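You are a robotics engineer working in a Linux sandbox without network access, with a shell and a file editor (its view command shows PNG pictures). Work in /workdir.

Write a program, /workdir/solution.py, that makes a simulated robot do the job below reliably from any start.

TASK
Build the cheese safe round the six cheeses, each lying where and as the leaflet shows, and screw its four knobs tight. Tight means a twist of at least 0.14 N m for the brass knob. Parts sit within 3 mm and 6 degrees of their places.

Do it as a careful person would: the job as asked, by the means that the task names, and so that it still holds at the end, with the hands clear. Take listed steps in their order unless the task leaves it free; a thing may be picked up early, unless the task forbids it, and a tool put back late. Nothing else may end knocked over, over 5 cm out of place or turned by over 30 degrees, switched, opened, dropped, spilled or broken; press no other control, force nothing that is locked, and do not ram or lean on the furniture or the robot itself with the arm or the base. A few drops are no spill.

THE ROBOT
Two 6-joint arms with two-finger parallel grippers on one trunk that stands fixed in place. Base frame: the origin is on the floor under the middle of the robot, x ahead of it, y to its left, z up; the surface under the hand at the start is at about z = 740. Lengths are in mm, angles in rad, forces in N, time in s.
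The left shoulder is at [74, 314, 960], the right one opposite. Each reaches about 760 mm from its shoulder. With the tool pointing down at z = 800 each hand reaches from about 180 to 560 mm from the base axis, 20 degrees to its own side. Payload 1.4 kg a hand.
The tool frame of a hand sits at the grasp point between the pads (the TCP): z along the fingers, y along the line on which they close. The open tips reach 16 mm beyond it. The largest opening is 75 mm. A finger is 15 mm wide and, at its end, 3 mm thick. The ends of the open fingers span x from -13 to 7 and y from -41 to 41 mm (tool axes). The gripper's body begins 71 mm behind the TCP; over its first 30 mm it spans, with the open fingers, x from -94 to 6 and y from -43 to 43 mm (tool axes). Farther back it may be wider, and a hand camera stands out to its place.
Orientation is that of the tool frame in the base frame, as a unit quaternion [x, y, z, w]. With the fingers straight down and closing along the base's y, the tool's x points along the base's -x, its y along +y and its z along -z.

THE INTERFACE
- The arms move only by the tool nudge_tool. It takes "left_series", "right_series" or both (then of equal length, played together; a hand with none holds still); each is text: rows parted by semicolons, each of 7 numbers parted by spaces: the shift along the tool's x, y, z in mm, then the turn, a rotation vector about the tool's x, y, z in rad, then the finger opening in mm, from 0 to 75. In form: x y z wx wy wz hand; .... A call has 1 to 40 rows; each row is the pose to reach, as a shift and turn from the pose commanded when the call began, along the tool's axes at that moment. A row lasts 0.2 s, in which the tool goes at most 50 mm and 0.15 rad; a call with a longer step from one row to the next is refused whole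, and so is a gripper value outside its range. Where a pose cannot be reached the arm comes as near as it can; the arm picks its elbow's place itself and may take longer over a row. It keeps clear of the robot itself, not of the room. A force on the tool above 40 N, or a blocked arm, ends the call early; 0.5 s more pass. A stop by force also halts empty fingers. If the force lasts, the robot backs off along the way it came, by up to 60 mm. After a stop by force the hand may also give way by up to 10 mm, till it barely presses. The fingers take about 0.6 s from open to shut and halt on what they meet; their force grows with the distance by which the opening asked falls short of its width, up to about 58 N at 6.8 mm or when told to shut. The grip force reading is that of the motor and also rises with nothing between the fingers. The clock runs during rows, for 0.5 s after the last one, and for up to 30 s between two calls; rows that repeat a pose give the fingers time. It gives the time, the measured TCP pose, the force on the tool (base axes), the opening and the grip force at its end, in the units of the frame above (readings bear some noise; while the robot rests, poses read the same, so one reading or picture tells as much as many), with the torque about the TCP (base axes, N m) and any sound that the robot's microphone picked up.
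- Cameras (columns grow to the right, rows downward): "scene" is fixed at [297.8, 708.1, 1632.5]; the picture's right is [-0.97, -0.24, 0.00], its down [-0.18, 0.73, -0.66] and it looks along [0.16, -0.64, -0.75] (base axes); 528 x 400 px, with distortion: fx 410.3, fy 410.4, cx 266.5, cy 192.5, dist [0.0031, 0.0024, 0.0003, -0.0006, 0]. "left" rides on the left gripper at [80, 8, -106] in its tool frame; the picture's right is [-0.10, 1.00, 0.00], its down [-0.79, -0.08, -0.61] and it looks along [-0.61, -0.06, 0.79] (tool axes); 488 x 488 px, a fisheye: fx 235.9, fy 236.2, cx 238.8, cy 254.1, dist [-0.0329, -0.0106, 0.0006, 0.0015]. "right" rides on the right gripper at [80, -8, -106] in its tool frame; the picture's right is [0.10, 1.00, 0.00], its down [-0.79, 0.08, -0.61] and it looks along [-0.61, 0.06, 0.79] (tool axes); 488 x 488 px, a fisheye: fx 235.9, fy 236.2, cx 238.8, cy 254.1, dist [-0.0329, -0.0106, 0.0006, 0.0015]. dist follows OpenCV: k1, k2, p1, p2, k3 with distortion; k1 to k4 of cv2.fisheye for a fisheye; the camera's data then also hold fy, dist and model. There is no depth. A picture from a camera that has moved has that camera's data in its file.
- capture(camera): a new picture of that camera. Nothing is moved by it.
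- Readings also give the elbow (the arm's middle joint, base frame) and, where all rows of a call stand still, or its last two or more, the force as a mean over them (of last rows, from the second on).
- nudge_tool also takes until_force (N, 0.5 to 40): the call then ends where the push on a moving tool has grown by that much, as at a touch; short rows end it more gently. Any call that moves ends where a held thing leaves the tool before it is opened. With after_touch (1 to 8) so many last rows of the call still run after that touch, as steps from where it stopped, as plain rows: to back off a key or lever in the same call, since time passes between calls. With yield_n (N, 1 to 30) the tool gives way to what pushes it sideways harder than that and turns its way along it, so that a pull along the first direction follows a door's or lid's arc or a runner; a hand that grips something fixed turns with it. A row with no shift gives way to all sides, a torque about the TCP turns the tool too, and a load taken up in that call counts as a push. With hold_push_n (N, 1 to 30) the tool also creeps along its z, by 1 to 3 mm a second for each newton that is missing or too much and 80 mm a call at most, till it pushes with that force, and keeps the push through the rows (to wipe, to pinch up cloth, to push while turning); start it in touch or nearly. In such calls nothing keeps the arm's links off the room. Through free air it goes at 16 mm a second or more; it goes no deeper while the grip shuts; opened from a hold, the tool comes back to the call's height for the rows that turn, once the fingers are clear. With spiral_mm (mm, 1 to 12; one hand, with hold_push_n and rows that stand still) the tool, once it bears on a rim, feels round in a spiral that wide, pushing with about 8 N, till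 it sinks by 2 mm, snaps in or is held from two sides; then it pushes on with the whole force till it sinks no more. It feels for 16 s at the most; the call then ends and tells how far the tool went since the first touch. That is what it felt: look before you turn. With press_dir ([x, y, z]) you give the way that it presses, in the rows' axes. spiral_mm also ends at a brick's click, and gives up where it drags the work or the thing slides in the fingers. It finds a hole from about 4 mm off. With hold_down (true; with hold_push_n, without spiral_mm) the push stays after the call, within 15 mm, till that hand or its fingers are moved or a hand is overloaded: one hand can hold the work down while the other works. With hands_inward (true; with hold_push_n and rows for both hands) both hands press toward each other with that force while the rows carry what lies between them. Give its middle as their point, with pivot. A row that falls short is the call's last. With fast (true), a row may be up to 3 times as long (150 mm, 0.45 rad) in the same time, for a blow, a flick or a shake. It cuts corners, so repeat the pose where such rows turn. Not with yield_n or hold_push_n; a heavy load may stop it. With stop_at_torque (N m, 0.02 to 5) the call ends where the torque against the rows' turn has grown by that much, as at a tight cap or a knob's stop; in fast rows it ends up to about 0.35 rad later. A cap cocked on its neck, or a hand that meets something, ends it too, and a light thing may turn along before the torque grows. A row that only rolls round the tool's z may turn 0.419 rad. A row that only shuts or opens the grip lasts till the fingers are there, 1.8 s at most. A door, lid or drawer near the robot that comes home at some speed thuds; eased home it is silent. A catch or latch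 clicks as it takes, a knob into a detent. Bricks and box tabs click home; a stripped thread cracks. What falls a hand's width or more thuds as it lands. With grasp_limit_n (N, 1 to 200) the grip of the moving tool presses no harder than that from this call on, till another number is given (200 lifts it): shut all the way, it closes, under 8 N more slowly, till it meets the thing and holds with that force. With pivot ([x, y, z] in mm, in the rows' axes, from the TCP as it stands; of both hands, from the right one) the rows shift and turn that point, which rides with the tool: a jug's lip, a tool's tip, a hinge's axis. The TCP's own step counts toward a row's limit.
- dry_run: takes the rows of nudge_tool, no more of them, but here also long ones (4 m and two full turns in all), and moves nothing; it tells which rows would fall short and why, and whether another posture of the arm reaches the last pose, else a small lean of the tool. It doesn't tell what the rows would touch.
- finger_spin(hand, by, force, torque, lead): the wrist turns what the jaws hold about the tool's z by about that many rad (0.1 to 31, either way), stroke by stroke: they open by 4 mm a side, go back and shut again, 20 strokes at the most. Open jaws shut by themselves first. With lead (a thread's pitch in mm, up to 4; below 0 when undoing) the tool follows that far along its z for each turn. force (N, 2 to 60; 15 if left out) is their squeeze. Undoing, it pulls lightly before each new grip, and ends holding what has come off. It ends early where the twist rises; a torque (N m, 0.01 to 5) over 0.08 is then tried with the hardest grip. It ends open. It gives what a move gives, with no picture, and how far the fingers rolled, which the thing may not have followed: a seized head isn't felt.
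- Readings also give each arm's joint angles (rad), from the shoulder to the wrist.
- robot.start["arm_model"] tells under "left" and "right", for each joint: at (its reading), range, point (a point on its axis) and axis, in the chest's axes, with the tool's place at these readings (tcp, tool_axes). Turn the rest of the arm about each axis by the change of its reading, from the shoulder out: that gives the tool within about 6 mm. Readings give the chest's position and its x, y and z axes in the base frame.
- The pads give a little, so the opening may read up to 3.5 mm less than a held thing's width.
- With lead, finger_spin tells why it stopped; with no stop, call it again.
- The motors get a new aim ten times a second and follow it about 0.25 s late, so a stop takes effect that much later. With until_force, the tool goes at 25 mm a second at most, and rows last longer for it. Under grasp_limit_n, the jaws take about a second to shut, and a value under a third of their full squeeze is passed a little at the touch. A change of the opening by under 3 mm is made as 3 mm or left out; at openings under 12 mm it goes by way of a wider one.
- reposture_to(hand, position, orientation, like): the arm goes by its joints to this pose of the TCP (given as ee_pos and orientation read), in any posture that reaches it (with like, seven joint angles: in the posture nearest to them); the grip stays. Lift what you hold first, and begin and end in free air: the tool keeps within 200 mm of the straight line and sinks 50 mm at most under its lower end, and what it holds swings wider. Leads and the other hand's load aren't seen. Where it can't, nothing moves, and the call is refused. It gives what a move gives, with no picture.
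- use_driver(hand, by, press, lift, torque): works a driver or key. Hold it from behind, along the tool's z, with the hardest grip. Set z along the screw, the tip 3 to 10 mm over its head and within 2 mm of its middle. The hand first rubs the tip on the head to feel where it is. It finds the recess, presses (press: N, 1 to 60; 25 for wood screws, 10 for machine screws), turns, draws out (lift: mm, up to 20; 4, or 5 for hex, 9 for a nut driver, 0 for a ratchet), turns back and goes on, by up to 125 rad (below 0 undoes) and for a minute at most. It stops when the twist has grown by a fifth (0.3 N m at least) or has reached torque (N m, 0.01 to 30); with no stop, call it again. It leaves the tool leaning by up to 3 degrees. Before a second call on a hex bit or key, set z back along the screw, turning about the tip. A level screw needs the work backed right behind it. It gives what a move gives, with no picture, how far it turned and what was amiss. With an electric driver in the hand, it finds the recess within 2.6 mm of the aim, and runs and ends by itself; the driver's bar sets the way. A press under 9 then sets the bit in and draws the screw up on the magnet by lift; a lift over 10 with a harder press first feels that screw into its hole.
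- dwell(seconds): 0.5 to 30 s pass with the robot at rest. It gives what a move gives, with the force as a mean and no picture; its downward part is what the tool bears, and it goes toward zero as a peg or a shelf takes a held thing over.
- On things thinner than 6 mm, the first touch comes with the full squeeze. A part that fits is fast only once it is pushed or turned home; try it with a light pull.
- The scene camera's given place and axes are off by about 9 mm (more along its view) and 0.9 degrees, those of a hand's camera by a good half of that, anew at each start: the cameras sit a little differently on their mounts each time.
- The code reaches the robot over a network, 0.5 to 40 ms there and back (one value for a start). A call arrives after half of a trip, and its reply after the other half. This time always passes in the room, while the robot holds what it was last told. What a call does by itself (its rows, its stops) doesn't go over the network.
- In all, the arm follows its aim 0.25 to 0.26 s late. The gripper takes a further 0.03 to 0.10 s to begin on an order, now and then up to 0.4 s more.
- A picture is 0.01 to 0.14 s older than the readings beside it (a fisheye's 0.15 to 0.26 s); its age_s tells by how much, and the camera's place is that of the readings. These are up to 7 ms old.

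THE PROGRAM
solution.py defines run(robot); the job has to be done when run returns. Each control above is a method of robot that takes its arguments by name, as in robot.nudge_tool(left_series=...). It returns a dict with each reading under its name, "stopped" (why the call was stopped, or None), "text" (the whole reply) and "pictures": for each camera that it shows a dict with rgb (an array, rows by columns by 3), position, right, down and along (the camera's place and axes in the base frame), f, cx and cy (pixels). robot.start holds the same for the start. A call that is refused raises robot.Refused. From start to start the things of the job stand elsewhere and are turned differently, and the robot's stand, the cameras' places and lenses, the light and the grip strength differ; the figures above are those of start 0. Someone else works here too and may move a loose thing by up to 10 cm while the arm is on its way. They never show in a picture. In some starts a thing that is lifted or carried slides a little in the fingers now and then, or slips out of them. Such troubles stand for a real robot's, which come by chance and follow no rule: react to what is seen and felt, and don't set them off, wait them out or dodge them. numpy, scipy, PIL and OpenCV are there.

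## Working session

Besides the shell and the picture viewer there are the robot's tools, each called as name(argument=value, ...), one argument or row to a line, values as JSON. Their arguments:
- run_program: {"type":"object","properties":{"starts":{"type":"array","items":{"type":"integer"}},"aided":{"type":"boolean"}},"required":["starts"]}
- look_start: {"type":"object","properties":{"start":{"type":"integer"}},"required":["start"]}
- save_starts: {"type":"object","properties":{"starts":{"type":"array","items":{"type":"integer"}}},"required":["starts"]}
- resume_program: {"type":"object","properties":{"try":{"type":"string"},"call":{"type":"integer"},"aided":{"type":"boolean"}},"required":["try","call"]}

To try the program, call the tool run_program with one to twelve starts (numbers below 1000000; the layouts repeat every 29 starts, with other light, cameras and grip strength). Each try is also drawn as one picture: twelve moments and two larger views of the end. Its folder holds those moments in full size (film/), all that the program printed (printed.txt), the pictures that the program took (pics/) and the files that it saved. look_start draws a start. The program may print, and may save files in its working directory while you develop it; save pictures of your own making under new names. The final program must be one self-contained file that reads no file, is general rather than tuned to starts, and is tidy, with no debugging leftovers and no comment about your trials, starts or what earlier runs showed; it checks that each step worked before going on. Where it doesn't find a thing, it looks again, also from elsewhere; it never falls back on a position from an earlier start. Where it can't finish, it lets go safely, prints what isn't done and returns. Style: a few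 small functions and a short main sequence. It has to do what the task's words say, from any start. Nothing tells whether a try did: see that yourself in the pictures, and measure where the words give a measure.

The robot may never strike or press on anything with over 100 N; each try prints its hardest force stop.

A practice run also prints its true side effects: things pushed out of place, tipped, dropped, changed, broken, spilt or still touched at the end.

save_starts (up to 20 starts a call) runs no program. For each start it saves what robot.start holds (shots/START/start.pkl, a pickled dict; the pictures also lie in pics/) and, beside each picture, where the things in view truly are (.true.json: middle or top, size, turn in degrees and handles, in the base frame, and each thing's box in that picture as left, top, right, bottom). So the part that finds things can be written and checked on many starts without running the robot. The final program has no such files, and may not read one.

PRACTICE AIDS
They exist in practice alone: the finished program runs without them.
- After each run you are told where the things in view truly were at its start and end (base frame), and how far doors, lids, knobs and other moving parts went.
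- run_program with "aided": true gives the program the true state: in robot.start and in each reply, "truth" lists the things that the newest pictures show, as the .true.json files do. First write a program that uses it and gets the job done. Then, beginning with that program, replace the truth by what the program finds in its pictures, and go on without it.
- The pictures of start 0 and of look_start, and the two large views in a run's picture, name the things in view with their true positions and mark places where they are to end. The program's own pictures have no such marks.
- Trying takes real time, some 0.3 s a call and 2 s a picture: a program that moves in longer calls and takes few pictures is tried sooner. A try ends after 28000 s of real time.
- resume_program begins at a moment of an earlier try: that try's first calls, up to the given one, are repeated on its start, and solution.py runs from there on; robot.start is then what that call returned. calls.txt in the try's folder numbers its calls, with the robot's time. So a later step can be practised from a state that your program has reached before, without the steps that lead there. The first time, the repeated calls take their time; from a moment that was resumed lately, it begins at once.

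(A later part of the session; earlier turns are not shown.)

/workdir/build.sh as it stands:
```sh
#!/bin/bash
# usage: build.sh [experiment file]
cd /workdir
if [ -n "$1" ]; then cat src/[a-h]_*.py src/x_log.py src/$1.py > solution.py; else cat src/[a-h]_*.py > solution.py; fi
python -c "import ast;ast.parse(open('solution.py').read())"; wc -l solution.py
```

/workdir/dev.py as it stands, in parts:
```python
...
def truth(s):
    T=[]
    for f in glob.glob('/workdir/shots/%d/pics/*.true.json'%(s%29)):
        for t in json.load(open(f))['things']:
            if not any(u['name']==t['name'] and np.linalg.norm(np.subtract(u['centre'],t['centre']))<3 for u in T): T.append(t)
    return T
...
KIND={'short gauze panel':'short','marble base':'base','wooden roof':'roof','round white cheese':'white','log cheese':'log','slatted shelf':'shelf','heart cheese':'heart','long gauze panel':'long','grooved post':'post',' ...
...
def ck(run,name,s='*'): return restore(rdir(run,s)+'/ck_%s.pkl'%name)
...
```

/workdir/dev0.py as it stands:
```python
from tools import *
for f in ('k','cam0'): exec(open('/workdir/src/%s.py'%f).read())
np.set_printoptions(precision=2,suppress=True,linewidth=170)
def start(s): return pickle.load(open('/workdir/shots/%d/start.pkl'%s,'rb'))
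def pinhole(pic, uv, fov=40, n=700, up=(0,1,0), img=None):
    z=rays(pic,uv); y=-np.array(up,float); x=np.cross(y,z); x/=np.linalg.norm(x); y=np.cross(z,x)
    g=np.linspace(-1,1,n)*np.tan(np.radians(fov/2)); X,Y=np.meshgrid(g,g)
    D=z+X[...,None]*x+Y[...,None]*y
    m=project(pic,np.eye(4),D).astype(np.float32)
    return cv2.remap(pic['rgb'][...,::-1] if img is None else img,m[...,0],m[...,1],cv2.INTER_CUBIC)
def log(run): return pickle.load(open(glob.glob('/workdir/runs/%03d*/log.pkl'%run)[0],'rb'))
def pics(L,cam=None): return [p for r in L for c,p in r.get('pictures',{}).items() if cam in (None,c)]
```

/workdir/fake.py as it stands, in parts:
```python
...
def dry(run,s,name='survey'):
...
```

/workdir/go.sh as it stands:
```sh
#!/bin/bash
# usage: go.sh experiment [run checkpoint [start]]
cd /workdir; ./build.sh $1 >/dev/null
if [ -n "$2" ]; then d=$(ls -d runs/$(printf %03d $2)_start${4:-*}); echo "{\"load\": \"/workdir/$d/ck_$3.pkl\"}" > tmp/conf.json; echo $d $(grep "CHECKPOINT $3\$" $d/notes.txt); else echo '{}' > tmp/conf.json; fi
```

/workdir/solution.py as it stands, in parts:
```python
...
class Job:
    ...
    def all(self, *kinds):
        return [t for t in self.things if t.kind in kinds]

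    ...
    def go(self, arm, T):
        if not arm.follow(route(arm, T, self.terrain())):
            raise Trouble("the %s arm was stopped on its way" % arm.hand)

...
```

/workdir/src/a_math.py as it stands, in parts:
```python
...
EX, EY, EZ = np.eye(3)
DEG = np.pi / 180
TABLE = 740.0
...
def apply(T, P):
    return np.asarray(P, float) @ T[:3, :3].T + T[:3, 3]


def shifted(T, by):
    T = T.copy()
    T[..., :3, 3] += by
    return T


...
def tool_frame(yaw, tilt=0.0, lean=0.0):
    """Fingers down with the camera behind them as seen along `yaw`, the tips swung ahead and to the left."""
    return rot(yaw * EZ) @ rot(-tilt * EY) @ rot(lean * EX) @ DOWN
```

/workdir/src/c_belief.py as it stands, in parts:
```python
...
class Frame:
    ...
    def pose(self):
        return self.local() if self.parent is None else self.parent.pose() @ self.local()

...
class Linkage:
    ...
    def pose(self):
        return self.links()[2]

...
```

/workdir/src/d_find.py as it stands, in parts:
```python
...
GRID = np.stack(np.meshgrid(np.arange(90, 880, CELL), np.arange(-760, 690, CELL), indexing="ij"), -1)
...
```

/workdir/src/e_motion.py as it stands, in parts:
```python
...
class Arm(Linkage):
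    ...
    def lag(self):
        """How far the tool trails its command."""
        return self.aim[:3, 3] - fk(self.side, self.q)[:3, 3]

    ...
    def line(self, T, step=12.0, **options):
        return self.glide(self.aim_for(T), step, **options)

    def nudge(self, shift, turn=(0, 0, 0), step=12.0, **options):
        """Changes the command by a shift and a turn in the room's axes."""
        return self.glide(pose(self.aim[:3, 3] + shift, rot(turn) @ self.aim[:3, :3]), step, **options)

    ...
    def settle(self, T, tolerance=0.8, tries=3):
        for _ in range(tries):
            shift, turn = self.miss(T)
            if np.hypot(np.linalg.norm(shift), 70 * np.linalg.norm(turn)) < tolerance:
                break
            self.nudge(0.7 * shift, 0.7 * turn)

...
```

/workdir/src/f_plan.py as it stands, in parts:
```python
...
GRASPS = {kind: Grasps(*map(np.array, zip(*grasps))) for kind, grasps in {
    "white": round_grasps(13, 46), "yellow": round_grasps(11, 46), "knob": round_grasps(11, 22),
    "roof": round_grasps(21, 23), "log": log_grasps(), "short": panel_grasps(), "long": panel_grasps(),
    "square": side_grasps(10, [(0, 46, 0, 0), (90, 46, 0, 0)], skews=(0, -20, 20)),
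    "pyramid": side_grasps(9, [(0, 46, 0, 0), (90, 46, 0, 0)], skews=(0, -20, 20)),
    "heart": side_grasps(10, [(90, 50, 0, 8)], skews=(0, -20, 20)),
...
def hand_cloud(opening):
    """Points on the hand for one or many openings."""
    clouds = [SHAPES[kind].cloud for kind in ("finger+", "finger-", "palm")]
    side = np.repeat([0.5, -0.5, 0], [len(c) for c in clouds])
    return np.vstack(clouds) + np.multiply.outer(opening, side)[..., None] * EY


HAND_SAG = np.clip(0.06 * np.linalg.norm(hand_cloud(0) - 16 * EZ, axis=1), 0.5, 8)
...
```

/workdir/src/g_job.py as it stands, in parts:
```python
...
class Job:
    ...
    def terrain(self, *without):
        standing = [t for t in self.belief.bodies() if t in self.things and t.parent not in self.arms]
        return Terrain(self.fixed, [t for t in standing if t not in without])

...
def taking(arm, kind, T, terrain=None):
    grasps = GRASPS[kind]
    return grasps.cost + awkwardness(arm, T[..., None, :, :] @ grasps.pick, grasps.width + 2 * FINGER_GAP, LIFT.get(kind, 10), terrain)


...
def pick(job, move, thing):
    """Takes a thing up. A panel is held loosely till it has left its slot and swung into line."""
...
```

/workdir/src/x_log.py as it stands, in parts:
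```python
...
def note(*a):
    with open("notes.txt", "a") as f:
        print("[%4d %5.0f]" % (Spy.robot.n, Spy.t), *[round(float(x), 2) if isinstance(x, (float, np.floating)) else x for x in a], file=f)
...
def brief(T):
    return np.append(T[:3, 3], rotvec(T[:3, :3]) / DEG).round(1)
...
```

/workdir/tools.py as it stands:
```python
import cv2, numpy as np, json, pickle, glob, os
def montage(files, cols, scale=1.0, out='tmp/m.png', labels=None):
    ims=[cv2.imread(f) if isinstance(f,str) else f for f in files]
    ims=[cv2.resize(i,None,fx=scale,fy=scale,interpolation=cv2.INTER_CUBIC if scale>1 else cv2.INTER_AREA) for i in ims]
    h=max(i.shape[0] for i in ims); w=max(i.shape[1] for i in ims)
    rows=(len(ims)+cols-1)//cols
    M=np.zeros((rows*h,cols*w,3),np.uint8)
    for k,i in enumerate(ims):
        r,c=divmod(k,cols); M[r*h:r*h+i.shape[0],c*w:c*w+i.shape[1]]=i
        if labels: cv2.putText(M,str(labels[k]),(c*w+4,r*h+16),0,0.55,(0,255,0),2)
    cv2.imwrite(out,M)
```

```bash
cd /workdir && export OMP_NUM_THREADS=1 && cat dev.py && (timeout 560 python fake.py 20 2,17,4 > tmp/f1.txt 2>&1 & timeout 560 python fake.py 24 18,9,25 > tmp/f2.txt 2>&1; wait); cat tmp/f1.txt tmp/f2.txt
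```

```text
import glob, pickle, json, os, sys, time
from tools import montage
for f in sorted(glob.glob('/workdir/src/[a-h]_*.py')): exec(compile(open(f).read(),f,'exec'))
np.set_printoptions(precision=2,suppress=True,linewidth=170)
def start(s): return pickle.load(open('/workdir/shots/%d/start.pkl'%s,'rb'))
def log(run,s='*'): return pickle.load(open(glob.glob('/workdir/runs/%03d_start%s/log.pkl'%(run,s))[0],'rb'))
def cam_pose(p): return pose(p["position"], np.column_stack([p["right"], p["down"], p["along"]]))
def truth(s):
    T=[]
    for f in glob.glob('/workdir/shots/%d/pics/*.true.json'%(s%29)):
        for t in json.load(open(f))['things']:
            if not any(u['name']==t['name'] and np.linalg.norm(np.subtract(u['centre'],t['centre']))<3 for u in T): T.append(t)
    return T
def reading(r,h):
    T=fk(SIDE[h],np.delete(r[h+'_joint angles'],2)); T[:3,3]=r[h+'_ee_pos']; return T
def world(r):
    b=Belief(); arms={}
    for h in SIDE:
        T=reading(r,h); arms[h]=Linkage(b,SIDE[h],ik(SIDE[h],T)[0],inv(T)@cam_pose(r['pictures'][h]))
    return b,arms
def take(arm,p,w=75.0):
    arm.set_reading(ik(arm.side,cam_pose(p)@inv(arm.mount))[0],w); return Picture(p,arm)
def overlay(pic,bodies,scale=3,box=None,found=True):
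    im=(255*(pic.raw[...,::-1]/255.)**.75).astype(np.uint8)
    if box is None: box=(0,0,488,488)
    x0,y0,x1,y1=box
    im=cv2.resize(im[y0:y1,x0:x1],None,fx=scale,fy=scale,interpolation=cv2.INTER_CUBIC)
    for b,(i,s) in visible_edges(pic,bodies).items():
        uv,n,J=edge_geometry(pic,b,i); o,w=search_edges(pic,uv,n,s,np.full(len(i),.7))
        for p,ww in zip(uv,w):
            cv2.circle(im,tuple((((p-(x0,y0)+.5)*scale-.5)*16).astype(int)),16 if scale<5 else 24,(0,255,0) if ww>.5 else (0,0,255),-1,cv2.LINE_AA,4)
    return im[::-1,::-1].copy()
def crop(pic,body,bodies=None,size=480):
    uv=pic.project(apply(inv(pic.arm.camera.pose())@body.pose(),body.shape.points)); c=(uv.min(0)+uv.max(0))/2; r=int(min(243,(uv.max(0)-uv.min(0)).max()/2+6))
    c=np.clip(c,r,488-r).astype(int)
    im=overlay(pic,bodies or [body],size/(2*r),(c[0]-r,c[1]-r,c[0]+r,c[1]+r)); return cv2.resize(im,(size,size))
KIND={'short gauze panel':'short','marble base':'base','wooden roof':'roof','round white cheese':'white','log cheese':'log','slatted shelf':'shelf','heart cheese':'heart','long gauze panel':'long','grooved post':'post','pyramid cheese':'pyramid','round yellow cheese':'yellow','square cheese':'square'}
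def true_pose(t):
    k=KIND[t['name']]; return flat(*t['centre'][:2],t['foot_top_z'][0]+(TENON if k=='post' else 0),t['yaw']*DEG)
def from_truth(b,T):
    for t in T:
        k=KIND[t['name']]; b.things.append(Frame(b,k).put(None,true_pose(t),lying(.6,.5) if k not in('post','short','long') else spread(.6,.6,1.5,.5,.5,.5)))
    for k,ns in (('post rack',('post',)),('panel rack',('short','long'))):
        P=[t.pose() for t in b.things if t.kind in ns]
        if len(P)==4: b.things.append(Frame(b,k).put(None,flat(*np.mean(P,0)[:2,3],TABLE,yaw_of(P[0])),lying(1,.6)))
def shots(L):
    last=L[0]
    for r in L:
        if 'left_width' in r: last=r
        for h,p in r.get('pictures',{}).items():
            if h in SIDE: yield h,p,last
def retake(arms,h,p,last):
    for o in SIDE:
        if o!=h: arms[o].set_reading(ik(SIDE[o],reading(last,o))[0],last[o+'_width'])
    return take(arms[h],p,last[h+'_width'])
def pixel_rays(pic,uv):
    d=(uv-pic.centre)/pic.focal; r=np.linalg.norm(d,axis=-1)+1e-9; t=r.copy()
    for _ in range(6): t=r/np.polyval([*pic.dist[::-1],1],t*t)
    return np.concatenate([d*(np.sin(t)/r)[...,None],np.cos(t)[...,None]],-1)
def paint_samples(pic):
    uv=np.stack(np.meshgrid(np.arange(0,488,2.),np.arange(0,340,2.)),-1); C=pic.arm.camera.pose()
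    R=pixel_rays(pic,uv).reshape(-1,3)@C[:3,:3].T; d,p,u=cast_rays(pic,R); X=C[:3,3]+R*d[:,None]
    code=(p*3+np.where(u>.9,0,np.where(abs(u)<.35,1,2))).reshape(uv.shape[:2]).astype(np.uint8); k=np.ones((3,3),np.uint8)
    ok=((cv2.erode(code,k)==cv2.dilate(code,k))&pic.shows(uv)).ravel()&(d<600)&((p!=0)|((X[:,0]>330)&(X[:,0]<700)&(X[:,1]>-550)&(X[:,1]<450)))
    return code.ravel()[ok],tone(pic.rgb[:340:2,::2]).reshape(-1,3)[ok]
def log(run,s='*'):
    L=pickle.load(open(glob.glob('/workdir/runs/%03d_start%s/log.pkl'%(run,s))[0],'rb'))
    for r in L:
        for p in r.get('pictures',{}).values():
            if p['rgb'].ndim<3: p['rgb']=cv2.imdecode(p['rgb'],1)
    return L
exec(compile(open('/workdir/src/x_log.py').read(),'x_log','exec'))
def note(*a): print(*[round(float(x), 2) if isinstance(x, (float, np.floating)) else x for x in a])
def rdir(run,s='*'): return glob.glob('/workdir/runs/%03d_start%s'%(run,s))[0]
def ck(run,name,s='*'): return restore(rdir(run,s)+'/ck_%s.pkl'%name)
def snaps(run,ns,s='*',cols=3,size=520,kinds=None,dots=True,half=None):
    ims=[]
    for n in ns:
        j,rows=pickle.load(open(rdir(run,s)+'/snaps/%04d.pkl'%n,'rb')); im=(255*(cv2.imdecode(j,1)/255.)**.7).astype(np.uint8)
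        sel=[r[1] for r in rows if (r[0] in kinds if kinds else not r[0].startswith('finger'))] or [np.array([[0,0],[487,487.]])]
        uv=np.vstack(sel); c=(uv.min(0)+uv.max(0))/2; r=half or int(min(243,(uv.max(0)-uv.min(0)).max()/2+25)); c=np.clip(c,r,488-r).astype(int); k=size/(2*r)
        im=cv2.resize(im[c[1]-r:c[1]+r,c[0]-r:c[0]+r],(size,size),interpolation=cv2.INTER_CUBIC)
        for kind,uv,w in rows*dots:
            for p,ww in zip(uv,w): cv2.circle(im,tuple((((p-c+r+.5)*k-.5)*16).astype(int)),18,(0,255,0) if ww>.5 else (0,0,255),-1,cv2.LINE_AA,4)
        ims.append(im[::-1,::-1].copy())
    montage(ims,cols,labels=ns)
2 ok picks 24 sim 1321 cpu 21 ['site [ 330.  -100.   740.     0.     0.    94.2] 24.3 358'] ['1.2 1.2 [0. 0. 0. 0. 0. 0.]', ' left 220 10.0', ' right 220 0.0', ' right 240 0.0', ' left 230 0.0'] []
17 FAILED a step failed time and again picks 9 sim 279 cpu 13 ['site [345.   5. 740.   0.   0.  88.] 24.0 232'] [] ['TROUBLE the log is out of reach']
4 ok picks 26 sim 1385 cpu 24 ['site [360.  -70.  740.    0.    0.   93.8] 24.0 491'] ['1.1 1.1 [0. 0. 0. 0. 0. 0.]', ' right 230 0.0', ' right 230 0.0', ' left 210 10.0', ' left 220 0.0'] []
18 FAILED a step failed time and again picks 27 sim 789 cpu 24 ['site [ 405.    50.   740.    -0.    -0.  -177.9] 48.2 522'] ['60.0 9.9 [  0.9 -32.    0.1  -0.    0.   21. ]', ' left 200 10.0', ' left 200 10.0', ' left 200 10.0', ' left 200 10.0', ' left 200 10.0', ' left 200 10.0'] ['TROUBLE FAKE out of reach -0.04']
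9 FAILED a step failed time and again picks 5 sim 172 cpu 8 ['site [ 405.  -190.   740.     0.     0.    75.3] 47.5 108'] [] ['TROUBLE the white is out of reach']
25 ok picks 26 sim 1408 cpu 21 ['site [330.  -10.  740.    0.    0.   86.9] 31.5 56'] ['3.6 3.6 [0. 0. 0. 0. 0. 0.]', ' right 220 0.0', ' left 220 0.0', ' right 230 0.0', ' left 230 0.0'] []
```

```bash
cd /workdir && export OMP_NUM_THREADS=1 && cat tools.py lay.py | head -80; (timeout 560 python fake.py 20 17 v > tmp/f1.txt 2>&1 & timeout 560 python fake.py 24 18,9 v > tmp/f2.txt 2>&1; wait); cat tmp/f1.txt tmp/f2.txt | cut -c1-200
```

```text
import cv2, numpy as np, json, pickle, glob, os
def montage(files, cols, scale=1.0, out='tmp/m.png', labels=None):
    ims=[cv2.imread(f) if isinstance(f,str) else f for f in files]
    ims=[cv2.resize(i,None,fx=scale,fy=scale,interpolation=cv2.INTER_CUBIC if scale>1 else cv2.INTER_AREA) for i in ims]
    h=max(i.shape[0] for i in ims); w=max(i.shape[1] for i in ims)
    rows=(len(ims)+cols-1)//cols
    M=np.zeros((rows*h,cols*w,3),np.uint8)
    for k,i in enumerate(ims):
        r,c=divmod(k,cols); M[r*h:r*h+i.shape[0],c*w:c*w+i.shape[1]]=i
        if labels: cv2.putText(M,str(labels[k]),(c*w+4,r*h+16),0,0.55,(0,255,0),2)
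    cv2.imwrite(out,M)
from dev0 import *
def truth(s):
    T=[]
    for f in glob.glob('/workdir/shots/%d/pics/*.true.json'%s):
        for t in json.load(open(f))['things']:
            if not any(u['name']==t['name'] and np.linalg.norm(np.subtract(u['centre'],t['centre']))<3 for u in T): T.append(t)
    return T
if __name__=='__main__':
  for s in range(29):
    T=truth(s); g=lambda n:[t for t in T if n in t['name']]
    b=g('base')[0]; P=g('post'); N=g('panel')
    o='%2d B(%3d,%4d,%4d)'%(s,*b['centre'][:2],(b['yaw']+45)%180-45)
    if P:
        P.sort(key=lambda t:t['centre'][1]); o+=' P%d(%3d,%3d)-(%3d,%3d)'%(len(P),*P[0]['centre'][:2],*P[-1]['centre'][:2])
    if N:
        N.sort(key=lambda t:t['centre'][0]); t=N[-1]; a=np.radians(t['yaw']+90); n=np.array([np.cos(a),np.sin(a)]); c=np.array(t['centre'][:2])-(60,300)
        o+=' N%d far(%3d,%3d) n%3d D%3d off%4d'%(len(N),*t['centre'][:2],t['yaw']+90,c@n,c@[-n[1],n[0]])
    for n in ('shelf','roof'):
        for t in g(n): o+=' %s(%3d,%4d,%4d)'%(n[0],*t['centre'][:2],(t['yaw']+45)%180-45)
    o+=' cmin %d'%min(t['centre'][0] for t in T)
    print(o)
  print(set(t['name'] for s in range(29) for t in truth(s)))
17 FAILED a step failed time and again picks 9 sim 279 cpu 13 ['site [345.   5. 740.   0.   0.  88.] 24.0 232'] [] ['TROUBLE the log is out of reach']
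site [345.   5. 740.   0.   0.  88.] 24.0 232
PICK yellow 3.0 left 67 tilt 20.0 [264.4  51. ] -> [489. 500. 740.   0.   0. 150.]
PICK heart 2.9 right 39 tilt 20.0 [320.4 -62.1] -> [ 384. -571.  740.    0.    0.   60.]
PICK pyramid 3.0 right 12 tilt 20.0 [ 327.4 -155.4] -> [ 489. -508.  740.    0.    0.  -30.]
PICK square 3.6 left 96 tilt 30.0 [406.9 160.1] -> [594. 458. 740.   0.   0. 120.]
PULL 5 (np.int64(68), np.int64(31)) 1.8
PICK pyramid 1.2 right 12 tilt 20.0 [ 489. -508.] -> [345.   5. 764.   0.   0.  88.]
PICK white 1.7 left 121 tilt 20.0 [275.3 280.5] -> [343.1 -47.  764.    0.    0.   -2. ]
PICK yellow 1.6 left 50 tilt 30.0 [489.  499.9] -> [346.8  57.  764.    0.    0.   58. ]
PICK shelf 1.2 right 13 tilt 20.0 [ 328.1 -318.5] -> [345.   5. 764.  -0.  -0. -92.]
PICK heart 1.1 right 39 tilt 20.0 [ 384. -571.] -> [343.1 -47.  820.    0.    0.   88. ]
TROUBLE the log is out of reach
TROUBLE the log is out of reach
TROUBLE the log is out of reach
TROUBLE the log is out of reach
TROUBLE the log is out of reach
TROUBLE the log is out of reach
18 FAILED a step failed time and again picks 27 sim 789 cpu 24 ['site [ 405.    50.   740.    -0.    -0.  -177.9] 48.2 522'] ['60.0 9.9 [  0.9 -32.    0.1  -0.    0.   21. ]', ' left 200 10.0', ' left
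site [ 405.    50.   740.    -0.    -0.  -177.9] 48.2 522
PICK square 3.0 right 90 tilt 10.0 [ 312.1 -125. ] -> [ 342. -655.  740.    0.    0.   30.]
PICK knob 2.9 left 121 tilt 20.0 [330.4  40. ] -> [384. 563. 740.   0.   0. 120.]
PICK log 3.0 left 201 tilt 20.0 [367.2 141.2] -> [510. 479. 740.   0.   0. 120.]
PICK knob 3.1 left 139 tilt 20.0 [383.5 -14.9] -> [552. 395. 740.   0.   0.  60.]
PICK white 3.2 right 211 tilt 20.0 [ 386.  -104.4] -> [ 468. -592.  740.    0.    0.  -30.]
PICK heart 3.9 left 36 tilt 10.0 [403.9  61.5] -> [342. 311. 740.   0.   0.   0.]
PICK pyramid 4.2 left 15 tilt 30.0 [552.3  64.7] -> [ 342. -214.  740.    0.    0.  -60.]
PULL 5 (np.int64(48), np.int64(102)) 1.3
PICK pyramid 1.3 right 12 tilt 20.0 [ 342.1 -214. ] -> [404.9  50.  764.    0.    0.    2.1]
PICK white 1.8 right 4 tilt 20.0 [ 468. -592.] -> [456.9  51.9 764.    0.    0.    2.1]
PICK yellow 2.1 right 122 tilt 30.0 [ 379.2 -309.7] -> [353.   48.1 764.    0.    0.   92.1]
PICK shelf 1.3 right 13 tilt 20.0 [ 369.2 -442.7] -> [ 404.9   50.   764.    -0.    -0.  -177.9]
PICK heart 1.7 left 12 tilt 20.0 [342.1 311. ] -> [ 456.9   51.9  820.    -0.    -0.  -177.9]
PICK log 2.0 left 201 tilt 20.0 [510. 479.] -> [404.9  50.  820.    0.    0.    2.1]
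PICK square 1.5 right 93 tilt 20.0 [ 342. -655.] -> [353.   48.1 820.    0.    0.   92.1]
PICK post 2.1 left 33 tilt 40.0 [504.2 241.9] -> [507.7 -21.2 764.    0.    0.   92.1]
PICK post 1.5 left 13 tilt 20.0 [453.3 328. ] -> [ 502.1  128.7  764.    -0.    -0.  -177.9]
PICK post 1.3 left 31 tilt 20.0 [478.5 285. ] -> [307.8 -28.7 764.    0.    0.    2.1]
PICK post 1.7 left 3 tilt 10.0 [427.1 371. ] -> [302.2 121.2 764.    0.    0.  -87.9]
PICK short 4.5 left 57 tilt 42.3 [614.5 235. ] -> [504.9  53.7 764.    0.    0.  -87.9]
PICK short 4.3 left 41 tilt 28.0 [652.2 233.6] -> [305.   46.3 764.    0.    0.  -87.9]
RACK 60.0 9.9 [  0.9 -32.    0.1  -0.    0.   21. ]
PICK long 3.7 left 57 tilt 42.3 [657.1 239.7] -> [402.2 125.  764.    0.    0.    2.1]
PICK long 5.4 left 61 tilt 46.0 [692.8 252.7] -> [407.7 -24.9 764.    0.    0.    2.1]
PICK roof 1.4 right 50 tilt 30.0 [ 574.7 -334.3] -> [ 404.9   50.   874.    -0.    -0.  -177.9]
PICK knob 2.4 left 176 tilt 30.0 [552. 395.] -> [507.7 -21.2 884.    0.    0.    2.1]
PICK knob 2.0 left 112 tilt 20.0 [339.4 454. ] -> [ 502.1  128.7  884.    -0.    -0.  -117.9]
PICK knob 1.9 left 139 tilt 20.0 [384.1 563. ] -> [307.8 -28.7 884.    0.    0.    2.1]
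PICK knob 2.0 left 40 tilt 20.0 [348.5 229.8] -> [302.2 121.2 884.    0.    0.  -57.9]
SCREW left 200 10.0
TROUBLE FAKE out of reach -0.04
SCREW left 200 10.0
TROUBLE FAKE out of reach -0.04
SCREW left 200 10.0
TROUBLE FAKE out of reach -0.04
SCREW left 200 10.0
TROUBLE FAKE out of reach -0.04
SCREW left 200 10.0
TROUBLE FAKE out of reach -0.04
SCREW left 200 10.0
TROUBLE FAKE out of reach -0.04
9 FAILED a step failed time and again picks 5 sim 172 cpu 8 ['site [ 405.  -190.   740.     0.     0.    75.3] 47.5 108'] [] ['TROUBLE the white is out of reach']
site [ 405.  -190.   740.     0.     0.    75.3] 47.5 108
PICK pyramid 3.0 right 66 tilt 20.0 [ 322.6 -119.1] -> [ 321. -697.  740.    0.    0.  180.]
PICK yellow 3.5 right 175 tilt 20.0 [ 329.3 -257.2] -> [ 426. -697.  740.    0.    0.    0.]
PICK heart 4.8 right 9 tilt 10.0 [ 402.7 -253.3] -> [ 321. -382.  740.    0.    0.    0.]
PICK knob 3.8 left 175 tilt 20.0 [418.  -58.7] -> [300. 122. 740.   0.   0. -60.]
PULL 5 (np.int64(103), np.int64(31)) 1.6
PICK pyramid 1.1 right 66 tilt 20.0 [ 321. -697.] -> [ 404.9 -190.   764.     0.     0.   -14.7]
TROUBLE the white is out of reach
TROUBLE the white is out of reach
TROUBLE the white is out of reach
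TROUBLE the white is out of reach
TROUBLE the white is out of reach
TROUBLE the white is out of reach
```

```bash
cd /workdir && export OMP_NUM_THREADS=1 && cat >> dev.py <<'E'
def plan_view(job,k=.6):
    im=np.where(job.table[...,None],(90,60,40),(20,20,20)).astype(np.uint8); im=cv2.resize(im,None,fx=3*k,fy=3*k,interpolation=0)
    for t in sorted([t for t in job.things if t.known],key=lambda t:t.pose()[2,3]+t.shape.high[2]):
        P=cv2.convexHull(((apply(t.pose(),t.shape.cloud)[:,1::-1]-GRID[0,0,::-1])*k).astype(np.int32)); cv2.polylines(im,[P],True,(255,255,255),1)
    im=im[::-1,::-1].copy()
    for t in job.things:
        if t.known and t.kind in SMALL:
            p=(t.pose()[1::-1,3]-GRID[0,0,::-1])*k; cv2.putText(im,t.kind[:2],(int(im.shape[1]-p[0]-7),int(im.shape[0]-p[1]+3)),0,.35,(0,255,255),1)
    return im
E
cat > z.py <<'E'
from fake import *
ims=[]
for r,s,kind in((20,17,'log'),(24,9,'white')):
    ims.append(plan_view(ck(r,'survey',s)))
    job=dry(r,s); ims.append(plan_view(job))
    t=job.all(kind)[0]; print(brief(t.pose()))
    for arm in job.arms:
        print(arm.hand,taking(arm,kind,t.pose()).min(),taking(arm,kind,t.pose(),job.terrain(t)).min())
montage(ims,2)
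E
python z.py
```

```text
17 FAILED a step failed time and again picks 9 sim 279 cpu 13 ['site [345.   5. 740.   0.   0.  88.] 24.0 232'] [] ['TROUBLE the log is out of reach']
[696.2  98.1 739.9   0.    0.1 133.7]
left 5.236494010937183 inf
right inf inf
9 FAILED a step failed time and again picks 5 sim 172 cpu 7 ['site [ 405.  -190.   740.     0.     0.    75.3] 47.5 108'] [] ['TROUBLE the white is out of reach']
[728.3 -91.1 739.9  -0.   -0.   -2.2]
left inf inf
right 2.6880090262432965 inf
```

View /workdir/tmp/m.png

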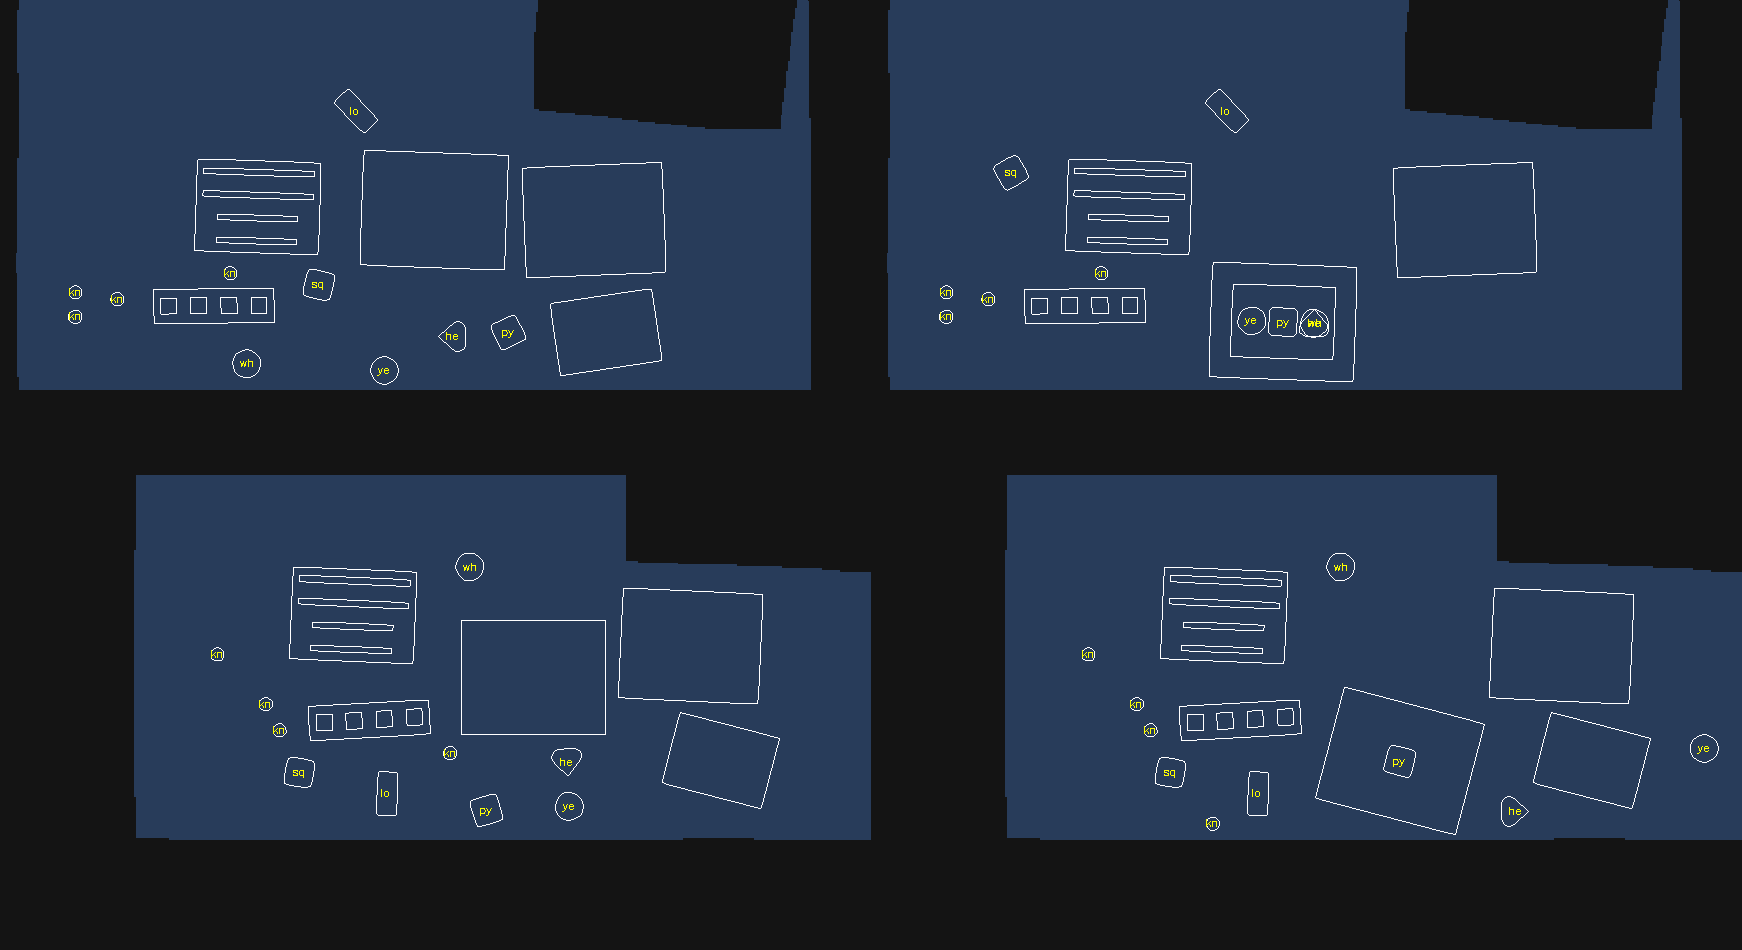

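```bash
cd /workdir && export OMP_NUM_THREADS=1 && cat > z.py <<'E'
from fake import *
for s in range(29):
    T=truth(s)
    print(s,len(T),[(KIND.get(t['name'],t['name']),int(t['centre'][0]),int(t['centre'][1]),int(t['yaw']%180),int(min(np.hypot(t['centre'][0]-60,t['centre'][1]-y) for y in(-300,300)))) for t in T if ('cheese' in t['name'] or 'knob' in t['name']) and min(np.hypot(t['centre'][0]-60,t['centre'][1]-y) for y in(-300,300))>540])
for r,s,kind,a in((20,17,'log',0),(24,9,'white',1)):
    job=dry(r,s)
    t=job.all(kind)[0]; arm=job.arms[a]; c=taking(arm,kind,t.pose()); ter=job.terrain(t)
    for g in np.argsort(c)[:8]:
        if np.isfinite(c[g]):
            T=t.pose()@GRASPS[kind].pick[g]; P=apply(T,hand_cloud(GRASPS[kind].width[g]+10))
            i,j=(np.clip(P[..., k] - GRID[0, 0, k] + 0.5, 0, ter.maps[0].shape[k] - 1).astype(int) for k in (0, 1))
            d=P[:,2]-HAND_SAG-ter.maps[0][i,j]; k=d.argmin()
            print(g,round(c[g],1),'tilt',round(np.arccos(-T[2,2])/DEG),d[k].round(1),P[k],hand_cloud(GRASPS[kind].width[g]+10)[k],ter.maps[0][i[k],j[k]])
E
python z.py
```

```text
0 16 [('yellow', 667, -190, 17, 616)]
1 16 []
2 16 []
3 16 []
4 16 []
5 16 []
6 16 []
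7 16 []
8 16 []
9 16 [('white', 731, -90, 62, 703)]
10 16 [('white', 721, 181, 35, 671)]
11 16 [('white', 688, 140, 98, 648)]
12 16 []
13 16 []
14 16 []
15 16 []
16 16 []
17 16 [('log', 701, 96, 133, 672)]
18 16 [('pyramid', 556, 64, 4, 549)]
19 16 []
20 16 [('yellow', 747, -212, 28, 692)]
21 16 []
22 16 []
23 16 []
24 16 []
25 16 []
26 16 []
27 16 []
28 16 []
17 FAILED a step failed time and again picks 9 sim 279 cpu 14 ['site [345.   5. 740.   0.   0.  88.] 24.0 232'] [] ['TROUBLE the log is out of reach']
222 5.2 tilt 41 -3.3 [684.8  106.85 737.25] [ 6.   21.15 16.  ] 740
237 5.2 tilt 48 -3.5 [685.95 107.77 737.02] [ 6.   21.15 16.  ] 740
224 5.5 tilt 41 -3.2 [676.86  99.25 737.26] [ 6.   21.15 16.  ] 740
239 5.7 tilt 48 -3.5 [678.   100.16 737.04] [ 6.   21.15 16.  ] 740
252 5.8 tilt 56 -6.6 [572.23  -7.55 741.44] [ 110.   15. -110.] 740
238 5.9 tilt 48 -3.5 [693.89 115.38 737.01] [ 6.   21.15 16.  ] 740
27 5.9 tilt 31 -3.6 [680.27 106.45 736.87] [ -6.9 -23.8  16. ] 740
12 6.3 tilt 35 -4.4 [681.53 107.04 736.1 ] [ -6.9 -23.8  16. ] 740
9 FAILED a step failed time and again picks 5 sim 172 cpu 7 ['site [ 405.  -190.   740.     0.     0.    75.3] 47.5 108'] [] ['TROUBLE the white is out of reach']
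26 2.7 tilt 60 -30.5 [ 569.96 -111.53  717.54] [ 110.   15. -110.] 740
44 2.7 tilt 60 -30.4 [ 580.65 -151.81  717.56] [ 110.   15. -110.] 740
8 2.9 tilt 60 -30.5 [570.06 -69.86 717.53] [ 110.   15. -110.] 740
62 3.1 tilt 60 -30.4 [ 601.4  -187.95  717.59] [ 110.   15. -110.] 740
```

```bash
cd /workdir && cat src/x0.py | head -40; cat src/cam0.py | head -30; cat ed.py; ls runs | tr '\n' ' '; du -sh runs; df -h . | tail -1
```

```text
import pickle, time
LOG = []
class Arm0:
    def __init__(s, robot, hand):
        s.robot, s.hand = robot, hand
        s.take(robot.start); s.cmd = s.T.copy(); s.width = 75.0
    def take(s, r):
        s.r = r
        if s.hand + "_ee_pos" in r:
            s.q = np.delete(r[s.hand + "_joint angles"], 2)
            s.T = pose(r[s.hand + "_ee_pos"], Rotation.from_quat(r[s.hand + "_orientation"]).as_matrix())
    def play(s, poses, widths=None, **kw):
        for k in range(0, len(poses), 40):
            rows = []
            for i, T in enumerate(poses[k:k + 40]):
                D = inv(s.cmd) @ T
                w = s.width if widths is None else widths[k + i]
                rows.append(" ".join("%.4f" % v for v in (*D[:3, 3], *rotvec(D[:3, :3]), w)))
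            r = s.robot.nudge_tool(**{s.hand + "_series": "; ".join(rows)}, **kw)
            s.cmd = T.copy(); s.width = w; s.take(r)
            LOG.append(dict(r, hand=s.hand, cmd=s.cmd.copy()))
            if r["stopped"]: print("STOP", r["stopped"]); break
        return r
    def go(s, T, step=30.0, turn=0.12, joint=True, **kw):
        qa, qb = ik(s.hand, s.cmd)[0], ik(s.hand, T)[0]
        D = inv(s.cmd) @ T
        n = int(max(np.linalg.norm(D[:3, 3]) / step, np.linalg.norm(rotvec(D[:3, :3])) / turn, np.abs(qa - qb).max() / turn if joint else 0)) + 1
        if joint: P = [fk(s.hand, qa + (qb - qa) * i / n) for i in range(1, n + 1)]
        else: P = [s.cmd @ pose(D[:3, 3] * i / n, rot(rotvec(D[:3, :3]) * i / n)) for i in range(1, n + 1)]
        return s.play(P+[P[-1]]*3, **kw)
    def look(s, cam=None):
        r = s.robot.capture(camera=cam or s.hand)
        LOG.append(dict(r, hand=s.hand, cmd=s.cmd.copy()))
        return r
def thing(r, name): return [t for t in (r["truth"]["things"] if isinstance(r["truth"], dict) else r["truth"]) if t["name"] == name]
def cam_pose(pic):
    return pose(pic["position"], np.column_stack([pic["right"], pic["down"], pic["along"]]))
def project(pic, C, P):
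    X = apply(inv(C), P); k = pic["dist"]
    if pic["model"] == "fisheye":
        r = np.hypot(X[..., 0], X[..., 1]) + 1e-9; t = np.arctan2(r, X[..., 2]); t2 = t * t
        s = t * (1 + t2 * (k[0] + t2 * (k[1] + t2 * (k[2] + t2 * k[3])))) / r
        x, y = X[..., 0] * s, X[..., 1] * s
    else:
        x, y = X[..., 0] / X[..., 2], X[..., 1] / X[..., 2]; r2 = x * x + y * y
        s = 1 + r2 * (k[0] + r2 * (k[1] + r2 * k[4]))
        x, y = x * s + 2 * k[2] * x * y + k[3] * (r2 + 2 * x * x), y * s + k[2] * (r2 + 2 * y * y) + 2 * k[3] * x * y
    return np.stack([pic["f"] * x + pic["cx"], pic["fy"] * y + pic["cy"]], -1)
def rays(pic, uv):
    uv = np.asarray(uv, float); x = (uv[..., 0] - pic["cx"]) / pic["f"]; y = (uv[..., 1] - pic["cy"]) / pic["fy"]; k = pic["dist"]
    if pic["model"] == "fisheye":
        d = np.hypot(x, y) + 1e-9; t = d.copy()
        for _ in range(8):
            t2 = t * t; t = d / (1 + t2 * (k[0] + t2 * (k[1] + t2 * (k[2] + t2 * k[3]))))
        return np.stack([x / d * np.sin(t), y / d * np.sin(t), np.cos(t)], -1)
    r2 = x*x+y*y; s = 1 + r2*(k[0]+r2*k[1])
    v = np.stack([x/s, y/s, np.ones_like(x)], -1)
    return v / np.linalg.norm(v, axis=-1, keepdims=True)
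def on_plane(pic, C, uv, z):
    d = rays(pic, uv) @ C[:3, :3].T
    return C[:3, 3] + d * ((z - C[2, 3]) / d[..., 2])[..., None]
def sub(f,*pairs):
    f='/workdir/src/'+[x for x in __import__('os').listdir('/workdir/src') if x.startswith(f)][0]; s=open(f).read()
    for a,b in zip(pairs[::2],pairs[1::2]):
        assert a in s,(f,a); s=s.replace(a,b)
    open(f,'w').write(s)
def cut(f,a,b,new):
    f='/workdir/src/'+[x for x in __import__('os').listdir('/workdir/src') if x.startswith(f)][0]; s=open(f).read()
    i=s.index(a); j=s.index(b,i) if b else len(s); open(f,'w').write(s[:i]+new+s[j:])
002_start1 004_start2 005_start2 006_start4 007_start4 008_start4 009_start4 010_start5 011_start17 011_start19 011_start4 011_start8 012_start17 012_start19 012_start8 013_start8 014_start5 015_start0 015_start14 015_start17 015_start21 015_start3 015_start9 016_start14 017_start0 017_start14 017_start17 017_start21 017_start3 017_start9 018_start11 019_start11 020_start11 020_start17 020_start2 020_start4 021_start11 022_start11 023_start11 024_start18 024_start25 024_start9 025_start18 026_start18 027_start18 028_start11 029_start11 030_start11 031_start11 1.4G	runs
/dev/vda        252G  3.2G   78G   4% /
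```

```bash
cd /workdir && export OMP_NUM_THREADS=1 && cat > src/x4.py <<'E'
def experiment(robot, job):
    arm = job.left
    for a in job.arms:
        a.__dict__.setdefault("blocked", []); a.reply = robot.start
    for tilt in (55, 62, 70, 80):
        R = tool_frame(20 * DEG, tilt * DEG)
        low = apply(pose(R=R), hand_cloud(40))[:, 2].min()
        T = pose((660, 540, TABLE - low + 14), R)
        arm.opening = 40
        job.go(arm, shifted(T, 30 * EZ)); arm.line(T); arm.settle(T)
        for k in range(16):
            arm.nudge(-3 * EZ, step=3)
            P = apply(arm.pose(), hand_cloud(40))
            note(tilt, "model low", P[:, 2].min() - TABLE, "tcp", arm.pose()[2, 3] - TABLE, "lens", arm.camera.pose()[2, 3] - TABLE, "lag", arm.lag(), "pitch", np.arccos(-arm.pose()[2, 2]) / DEG, arm.reply["left_wrist_force"])
            if arm.lag()[2] < -6: break
        arm.nudge(50 * EZ)
E
./go.sh x4 20 survey 17
```

```text
runs/020_start17 [ 27 50] CHECKPOINT survey
```

resume_program(
  try="020_start17",
  call=27,
  aided=true,
)

```text
start 17: the program ran to its end; ended at 144 s after 66 calls; force stops 0; side effects: none; picture: runs/032_start17/film.png
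truly, at the start (base frame, mm): marble base middle [534.0, -32.0, 752.0], turned -92.0 degrees; grooved post middle [375.0, 410.0, 820.0], turned 90.0 degrees; grooved post middle [375.0, 360.0, 820.0], turned 90.0 degrees; grooved post middle [375.0, 310.0, 820.0], turned 90.0 degrees; grooved post middle [375.0, 260.0, 820.0], turned 90.0 degrees; short gauze panel middle [483.0, 263.0, 800.0], turned -92.0 degrees; short gauze panel middle [521.0, 261.0, 800.0], turned -92.0 degrees; long gauze panel middle [559.0, 260.0, 800.0], turned -92.0 degrees; long gauze panel middle [597.0, 258.0, 800.0], turned -92.0 degrees; slatted shelf middle [330.0, -318.0, 768.0], turned -82.0 degrees; wooden roof middle [517.0, -298.0, 758.0], turned -88.0 degrees; round white cheese middle [279.0, 280.0, 757.0], turned 4.0 degrees; pyramid cheese middle [330.0, -153.0, 759.0], turned 29.0 degrees; round yellow cheese middle [268.0, 51.0, 753.0], turned -115.0 degrees; heart cheese middle [324.0, -61.0, 752.0], turned 180.0 degrees; log cheese middle [701.0, 96.0, 754.0], turned -47.0 degrees
truly, at the end (base frame, mm): marble base middle [534.0, -32.0, 752.0], turned -92.0 degrees; grooved post middle [375.0, 410.0, 820.0], turned 90.0 degrees; grooved post middle [375.0, 360.0, 820.0], turned 90.0 degrees; grooved post middle [375.0, 310.0, 820.0], turned 90.0 degrees; grooved post middle [375.0, 260.0, 820.0], turned 90.0 degrees; short gauze panel middle [483.0, 263.0, 800.0], turned -92.0 degrees; short gauze panel middle [521.0, 261.0, 800.0], turned -92.0 degrees; long gauze panel middle [559.0, 260.0, 800.0], turned -92.0 degrees; long gauze panel middle [597.0, 258.0, 800.0], turned -92.0 degrees; slatted shelf middle [330.0, -318.0, 768.0], turned -82.0 degrees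; wooden roof middle [517.0, -298.0, 758.0], turned -88.0 degrees; round white cheese middle [279.0, 280.0, 757.0], turned 4.0 degrees; pyramid cheese middle [330.0, -153.0, 759.0], turned 29.0 degrees; round yellow cheese middle [268.0, 51.0, 753.0], turned -115.0 degrees; heart cheese middle [324.0, -61.0, 752.0], turned 180.0 degrees; log cheese middle [701.0, 96.0, 754.0], turned -47.0 degrees
```

```bash
cd /workdir && cut -c1-170 runs/032_start17/notes.txt
```

```text
[  33    61] 55 model low 11.06 tcp 38.1 lens 30.94 lag [ 0.46 -1.23 -1.53] pitch 55.01 [0.2, -0.1, 0.0]
[  34    62] 55 model low 7.53 tcp 34.42 lens 27.4 lag [ 0.86 -0.93 -0.83] pitch 54.95 [-0.9, 0.7, 0.7]
[  35    64] 55 model low 5.77 tcp 32.81 lens 25.65 lag [ 0.86 -1.53 -2.23] pitch 55.01 [0.7, 0.2, 0.1]
[  36    65] 55 model low 1.33 tcp 28.53 lens 21.21 lag [ 0.66 -0.83 -0.93] pitch 55.07 [-0.2, 0.4, 0.1]
[  37    66] 55 model low -1.58 tcp 25.93 lens 18.32 lag [ 0.36 -0.93 -1.33] pitch 55.18 [0.3, -0.4, 0.4]
[  38    68] 55 model low -4.46 tcp 22.14 lens 15.4 lag [ 0.36 -1.03 -0.53] pitch 54.84 [-1.2, -0.9, 0.1]
[  39    69] 55 model low -7.36 tcp 19.84 lens 12.52 lag [ 0.96 -1.53 -1.23] pitch 55.07 [-0.1, 0.4, 0.9]
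[  40    70] 55 model low -9.91 tcp 17.14 lens 9.96 lag [ 0.06 -1.13 -1.53] pitch 55.01 [0.2, -0.4, 0.6]
[  41    72] 55 model low -12.6 tcp 14.15 lens 7.26 lag [ 0.16 -0.83 -1.53] pitch 54.9 [-0.8, 0.1, 1.9]
[  42    73] 55 model low -13.9 tcp 13.15 lens 5.97 lag [ 0.26 -0.93 -3.53] pitch 55.02 [-4.4, -0.6, 6.3]
[  43    74] 55 model low -14.94 tcp 12.32 lens 4.98 lag [-0.64 -0.93 -5.73] pitch 55.08 [-7.7, -1.5, 11.1]
[  44    76] 55 model low -15.4 tcp 11.53 lens 4.49 lag [-0.54 -1.13 -7.93] pitch 54.96 [-8.5, -3.1, 14.7]
[  51    85] 62 model low 11.77 tcp 57.68 lens 32.52 lag [-0.1  -0.93 -1.88] pitch 62.16 [-0.7, -0.2, 1.3]
[  52    87] 62 model low 8.18 tcp 54.08 lens 28.92 lag [ 0.   -1.03 -1.28] pitch 62.16 [-0.5, -0.1, 0.9]
[  53    88] 62 model low 4.64 tcp 50.11 lens 25.37 lag [ 0.5  -0.33 -0.28] pitch 61.99 [-1.1, -0.7, 0.2]
[  54    89] 62 model low 2.19 tcp 47.81 lens 22.93 lag [ 0.3  -0.53 -0.98] pitch 62.05 [-0.1, -0.1, -0.7]
[  55    91] 62 model low -1.6 tcp 44.32 lens 19.15 lag [ 0.5  -0.73 -0.48] pitch 62.16 [-0.2, 0.1, 1.5]
[  56    92] 62 model low -3.09 tcp 42.54 lens 17.65 lag [ 0.8  -0.13 -1.68] pitch 62.05 [0.5, -0.6, 0.2]
[  57    93] 62 model low -6.4 tcp 39.53 lens 14.35 lag [ 0.3  -0.33 -1.68] pitch 62.17 [0.4, 0.5, 0.6]
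[  58    95] 62 model low -10.35 tcp 35.44 lens 10.4 lag [ 0.6  -0.63 -0.58] pitch 62.11 [-1.5, -0.7, 1.5]
[  59    96] 62 model low -12.33 tcp 33.44 lens 8.41 lag [ 0.1  -0.33 -1.58] pitch 62.11 [-2.2, 0.7, 4.8]
[  60    97] 62 model low -13.33 tcp 32.44 lens 7.41 lag [ 0.4  -0.73 -3.58] pitch 62.11 [-4.8, -2.0, 10.1]
[  61    99] 62 model low -13.89 tcp 31.14 lens 6.82 lag [ 0.4  -1.03 -5.28] pitch 61.82 [-6.2, -2.0, 12.7]
[  62   100] 62 model low -14.89 tcp 29.85 lens 5.82 lag [ 0.6  -0.73 -6.98] pitch 61.71 [-7.8, -2.3, 19.3]
[  67   107] 70 model low 10.69 tcp 76.01 lens 32.0 lag [ 1.16 -0.43  0.  ] pitch 69.83 [-1.3, -1.0, 0.2]
[  68   109] 70 model low 9.09 tcp 74.69 lens 30.41 lag [ 0.56 -0.63 -1.7 ] pitch 69.94 [-0.6, -0.3, 0.7]
[  69   110] 70 model low 5.3 tcp 70.91 lens 26.62 lag [ 0.36 -0.23 -0.9 ] pitch 69.94 [-0.8, -0.2, -0.4]
[  70   111] 70 model low 1.91 tcp 67.51 lens 23.23 lag [ 0.46 -0.53 -0.5 ] pitch 69.94 [-0.1, 0.2, 1.7]
[  71   113] 70 model low -1.39 tcp 64.22 lens 19.94 lag [ 0.46 -0.43 -0.2 ] pitch 69.94 [0.0, 0.1, 0.2]
[  72   114] 70 model low -3.22 tcp 62.53 lens 18.1 lag [ 0.66 -0.43 -1.5 ] pitch 70.0 [-0.3, -0.1, -0.7]
[  73   115] 70 model low -5.83 tcp 59.64 lens 15.49 lag [ 0.36  0.17 -1.6 ] pitch 69.89 [0.0, 0.9, 0.1]
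[  74   117] 70 model low -10.37 tcp 55.24 lens 10.95 lag [ 0.56 -0.43 -0.2 ] pitch 69.94 [-0.2, -1.0, 0.3]
[  75   118] 70 model low -11.87 tcp 53.74 lens 9.45 lag [-0.24 -0.43 -1.7 ] pitch 69.94 [-3.3, -0.5, 4.9]
[  76   119] 70 model low -12.87 tcp 52.74 lens 8.45 lag [-0.24 -0.53 -3.7 ] pitch 69.94 [-7.8, -2.1, 11.4]
[  77   121] 70 model low -13.11 tcp 51.93 lens 8.2 lag [-0.14 -1.13 -5.9 ] pitch 69.71 [-8.3, -3.1, 16.7]
[  78   122] 70 model low -13.78 tcp 50.84 lens 7.52 lag [-0.14 -0.73 -7.8 ] pitch 69.54 [-9.4, -3.1, 19.5]
[  83   130] 80 model low 11.36 tcp 100.37 lens 32.84 lag [ 0.35 -0.52 -0.82] pitch 79.9 [-0.2, -0.3, -0.4]
[  84   131] 80 model low 7.57 tcp 96.58 lens 29.05 lag [ 0.75 -0.82 -0.02] pitch 79.9 [-0.5, -0.2, 0.1]
[  85   132] 80 model low 5.06 tcp 94.58 lens 26.54 lag [ 0.25 -0.72 -1.02] pitch 80.13 [0.5, 0.1, 0.6]
[  86   134] 80 model low 2.49 tcp 91.89 lens 23.97 lag [ 0.15 -0.32 -1.32] pitch 80.07 [-1.1, -0.6, 0.2]
[  87   135] 80 model low -0.22 tcp 88.8 lens 21.26 lag [ 0.55 -0.82 -1.22] pitch 79.9 [-1.8, -0.7, 0.4]
[  88   136] 80 model low -4.11 tcp 84.91 lens 17.37 lag [ 0.45 -0.82 -0.32] pitch 79.9 [-1.2, -1.3, 1.4]
[  89   138] 80 model low -6.81 tcp 82.72 lens 14.67 lag [ 0.45 -0.22 -1.12] pitch 80.13 [0.2, -0.7, 0.3]
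[  90   139] 80 model low -9.19 tcp 80.21 lens 12.29 lag [-0.05 -0.72 -1.62] pitch 80.08 [-0.5, -0.1, 0.6]
[  91   140] 80 model low -9.99 tcp 79.92 lens 11.48 lag [-0.45 -0.12 -4.32] pitch 80.31 [-1.9, -0.7, 5.3]
[  92   142] 80 model low -11.12 tcp 79.81 lens 10.36 lag [-0.75 -0.72 -7.22] pitch 80.76 [-6.5, -3.1, 10.4]
[  93   144] real time 102.6 cpu 1.34
```

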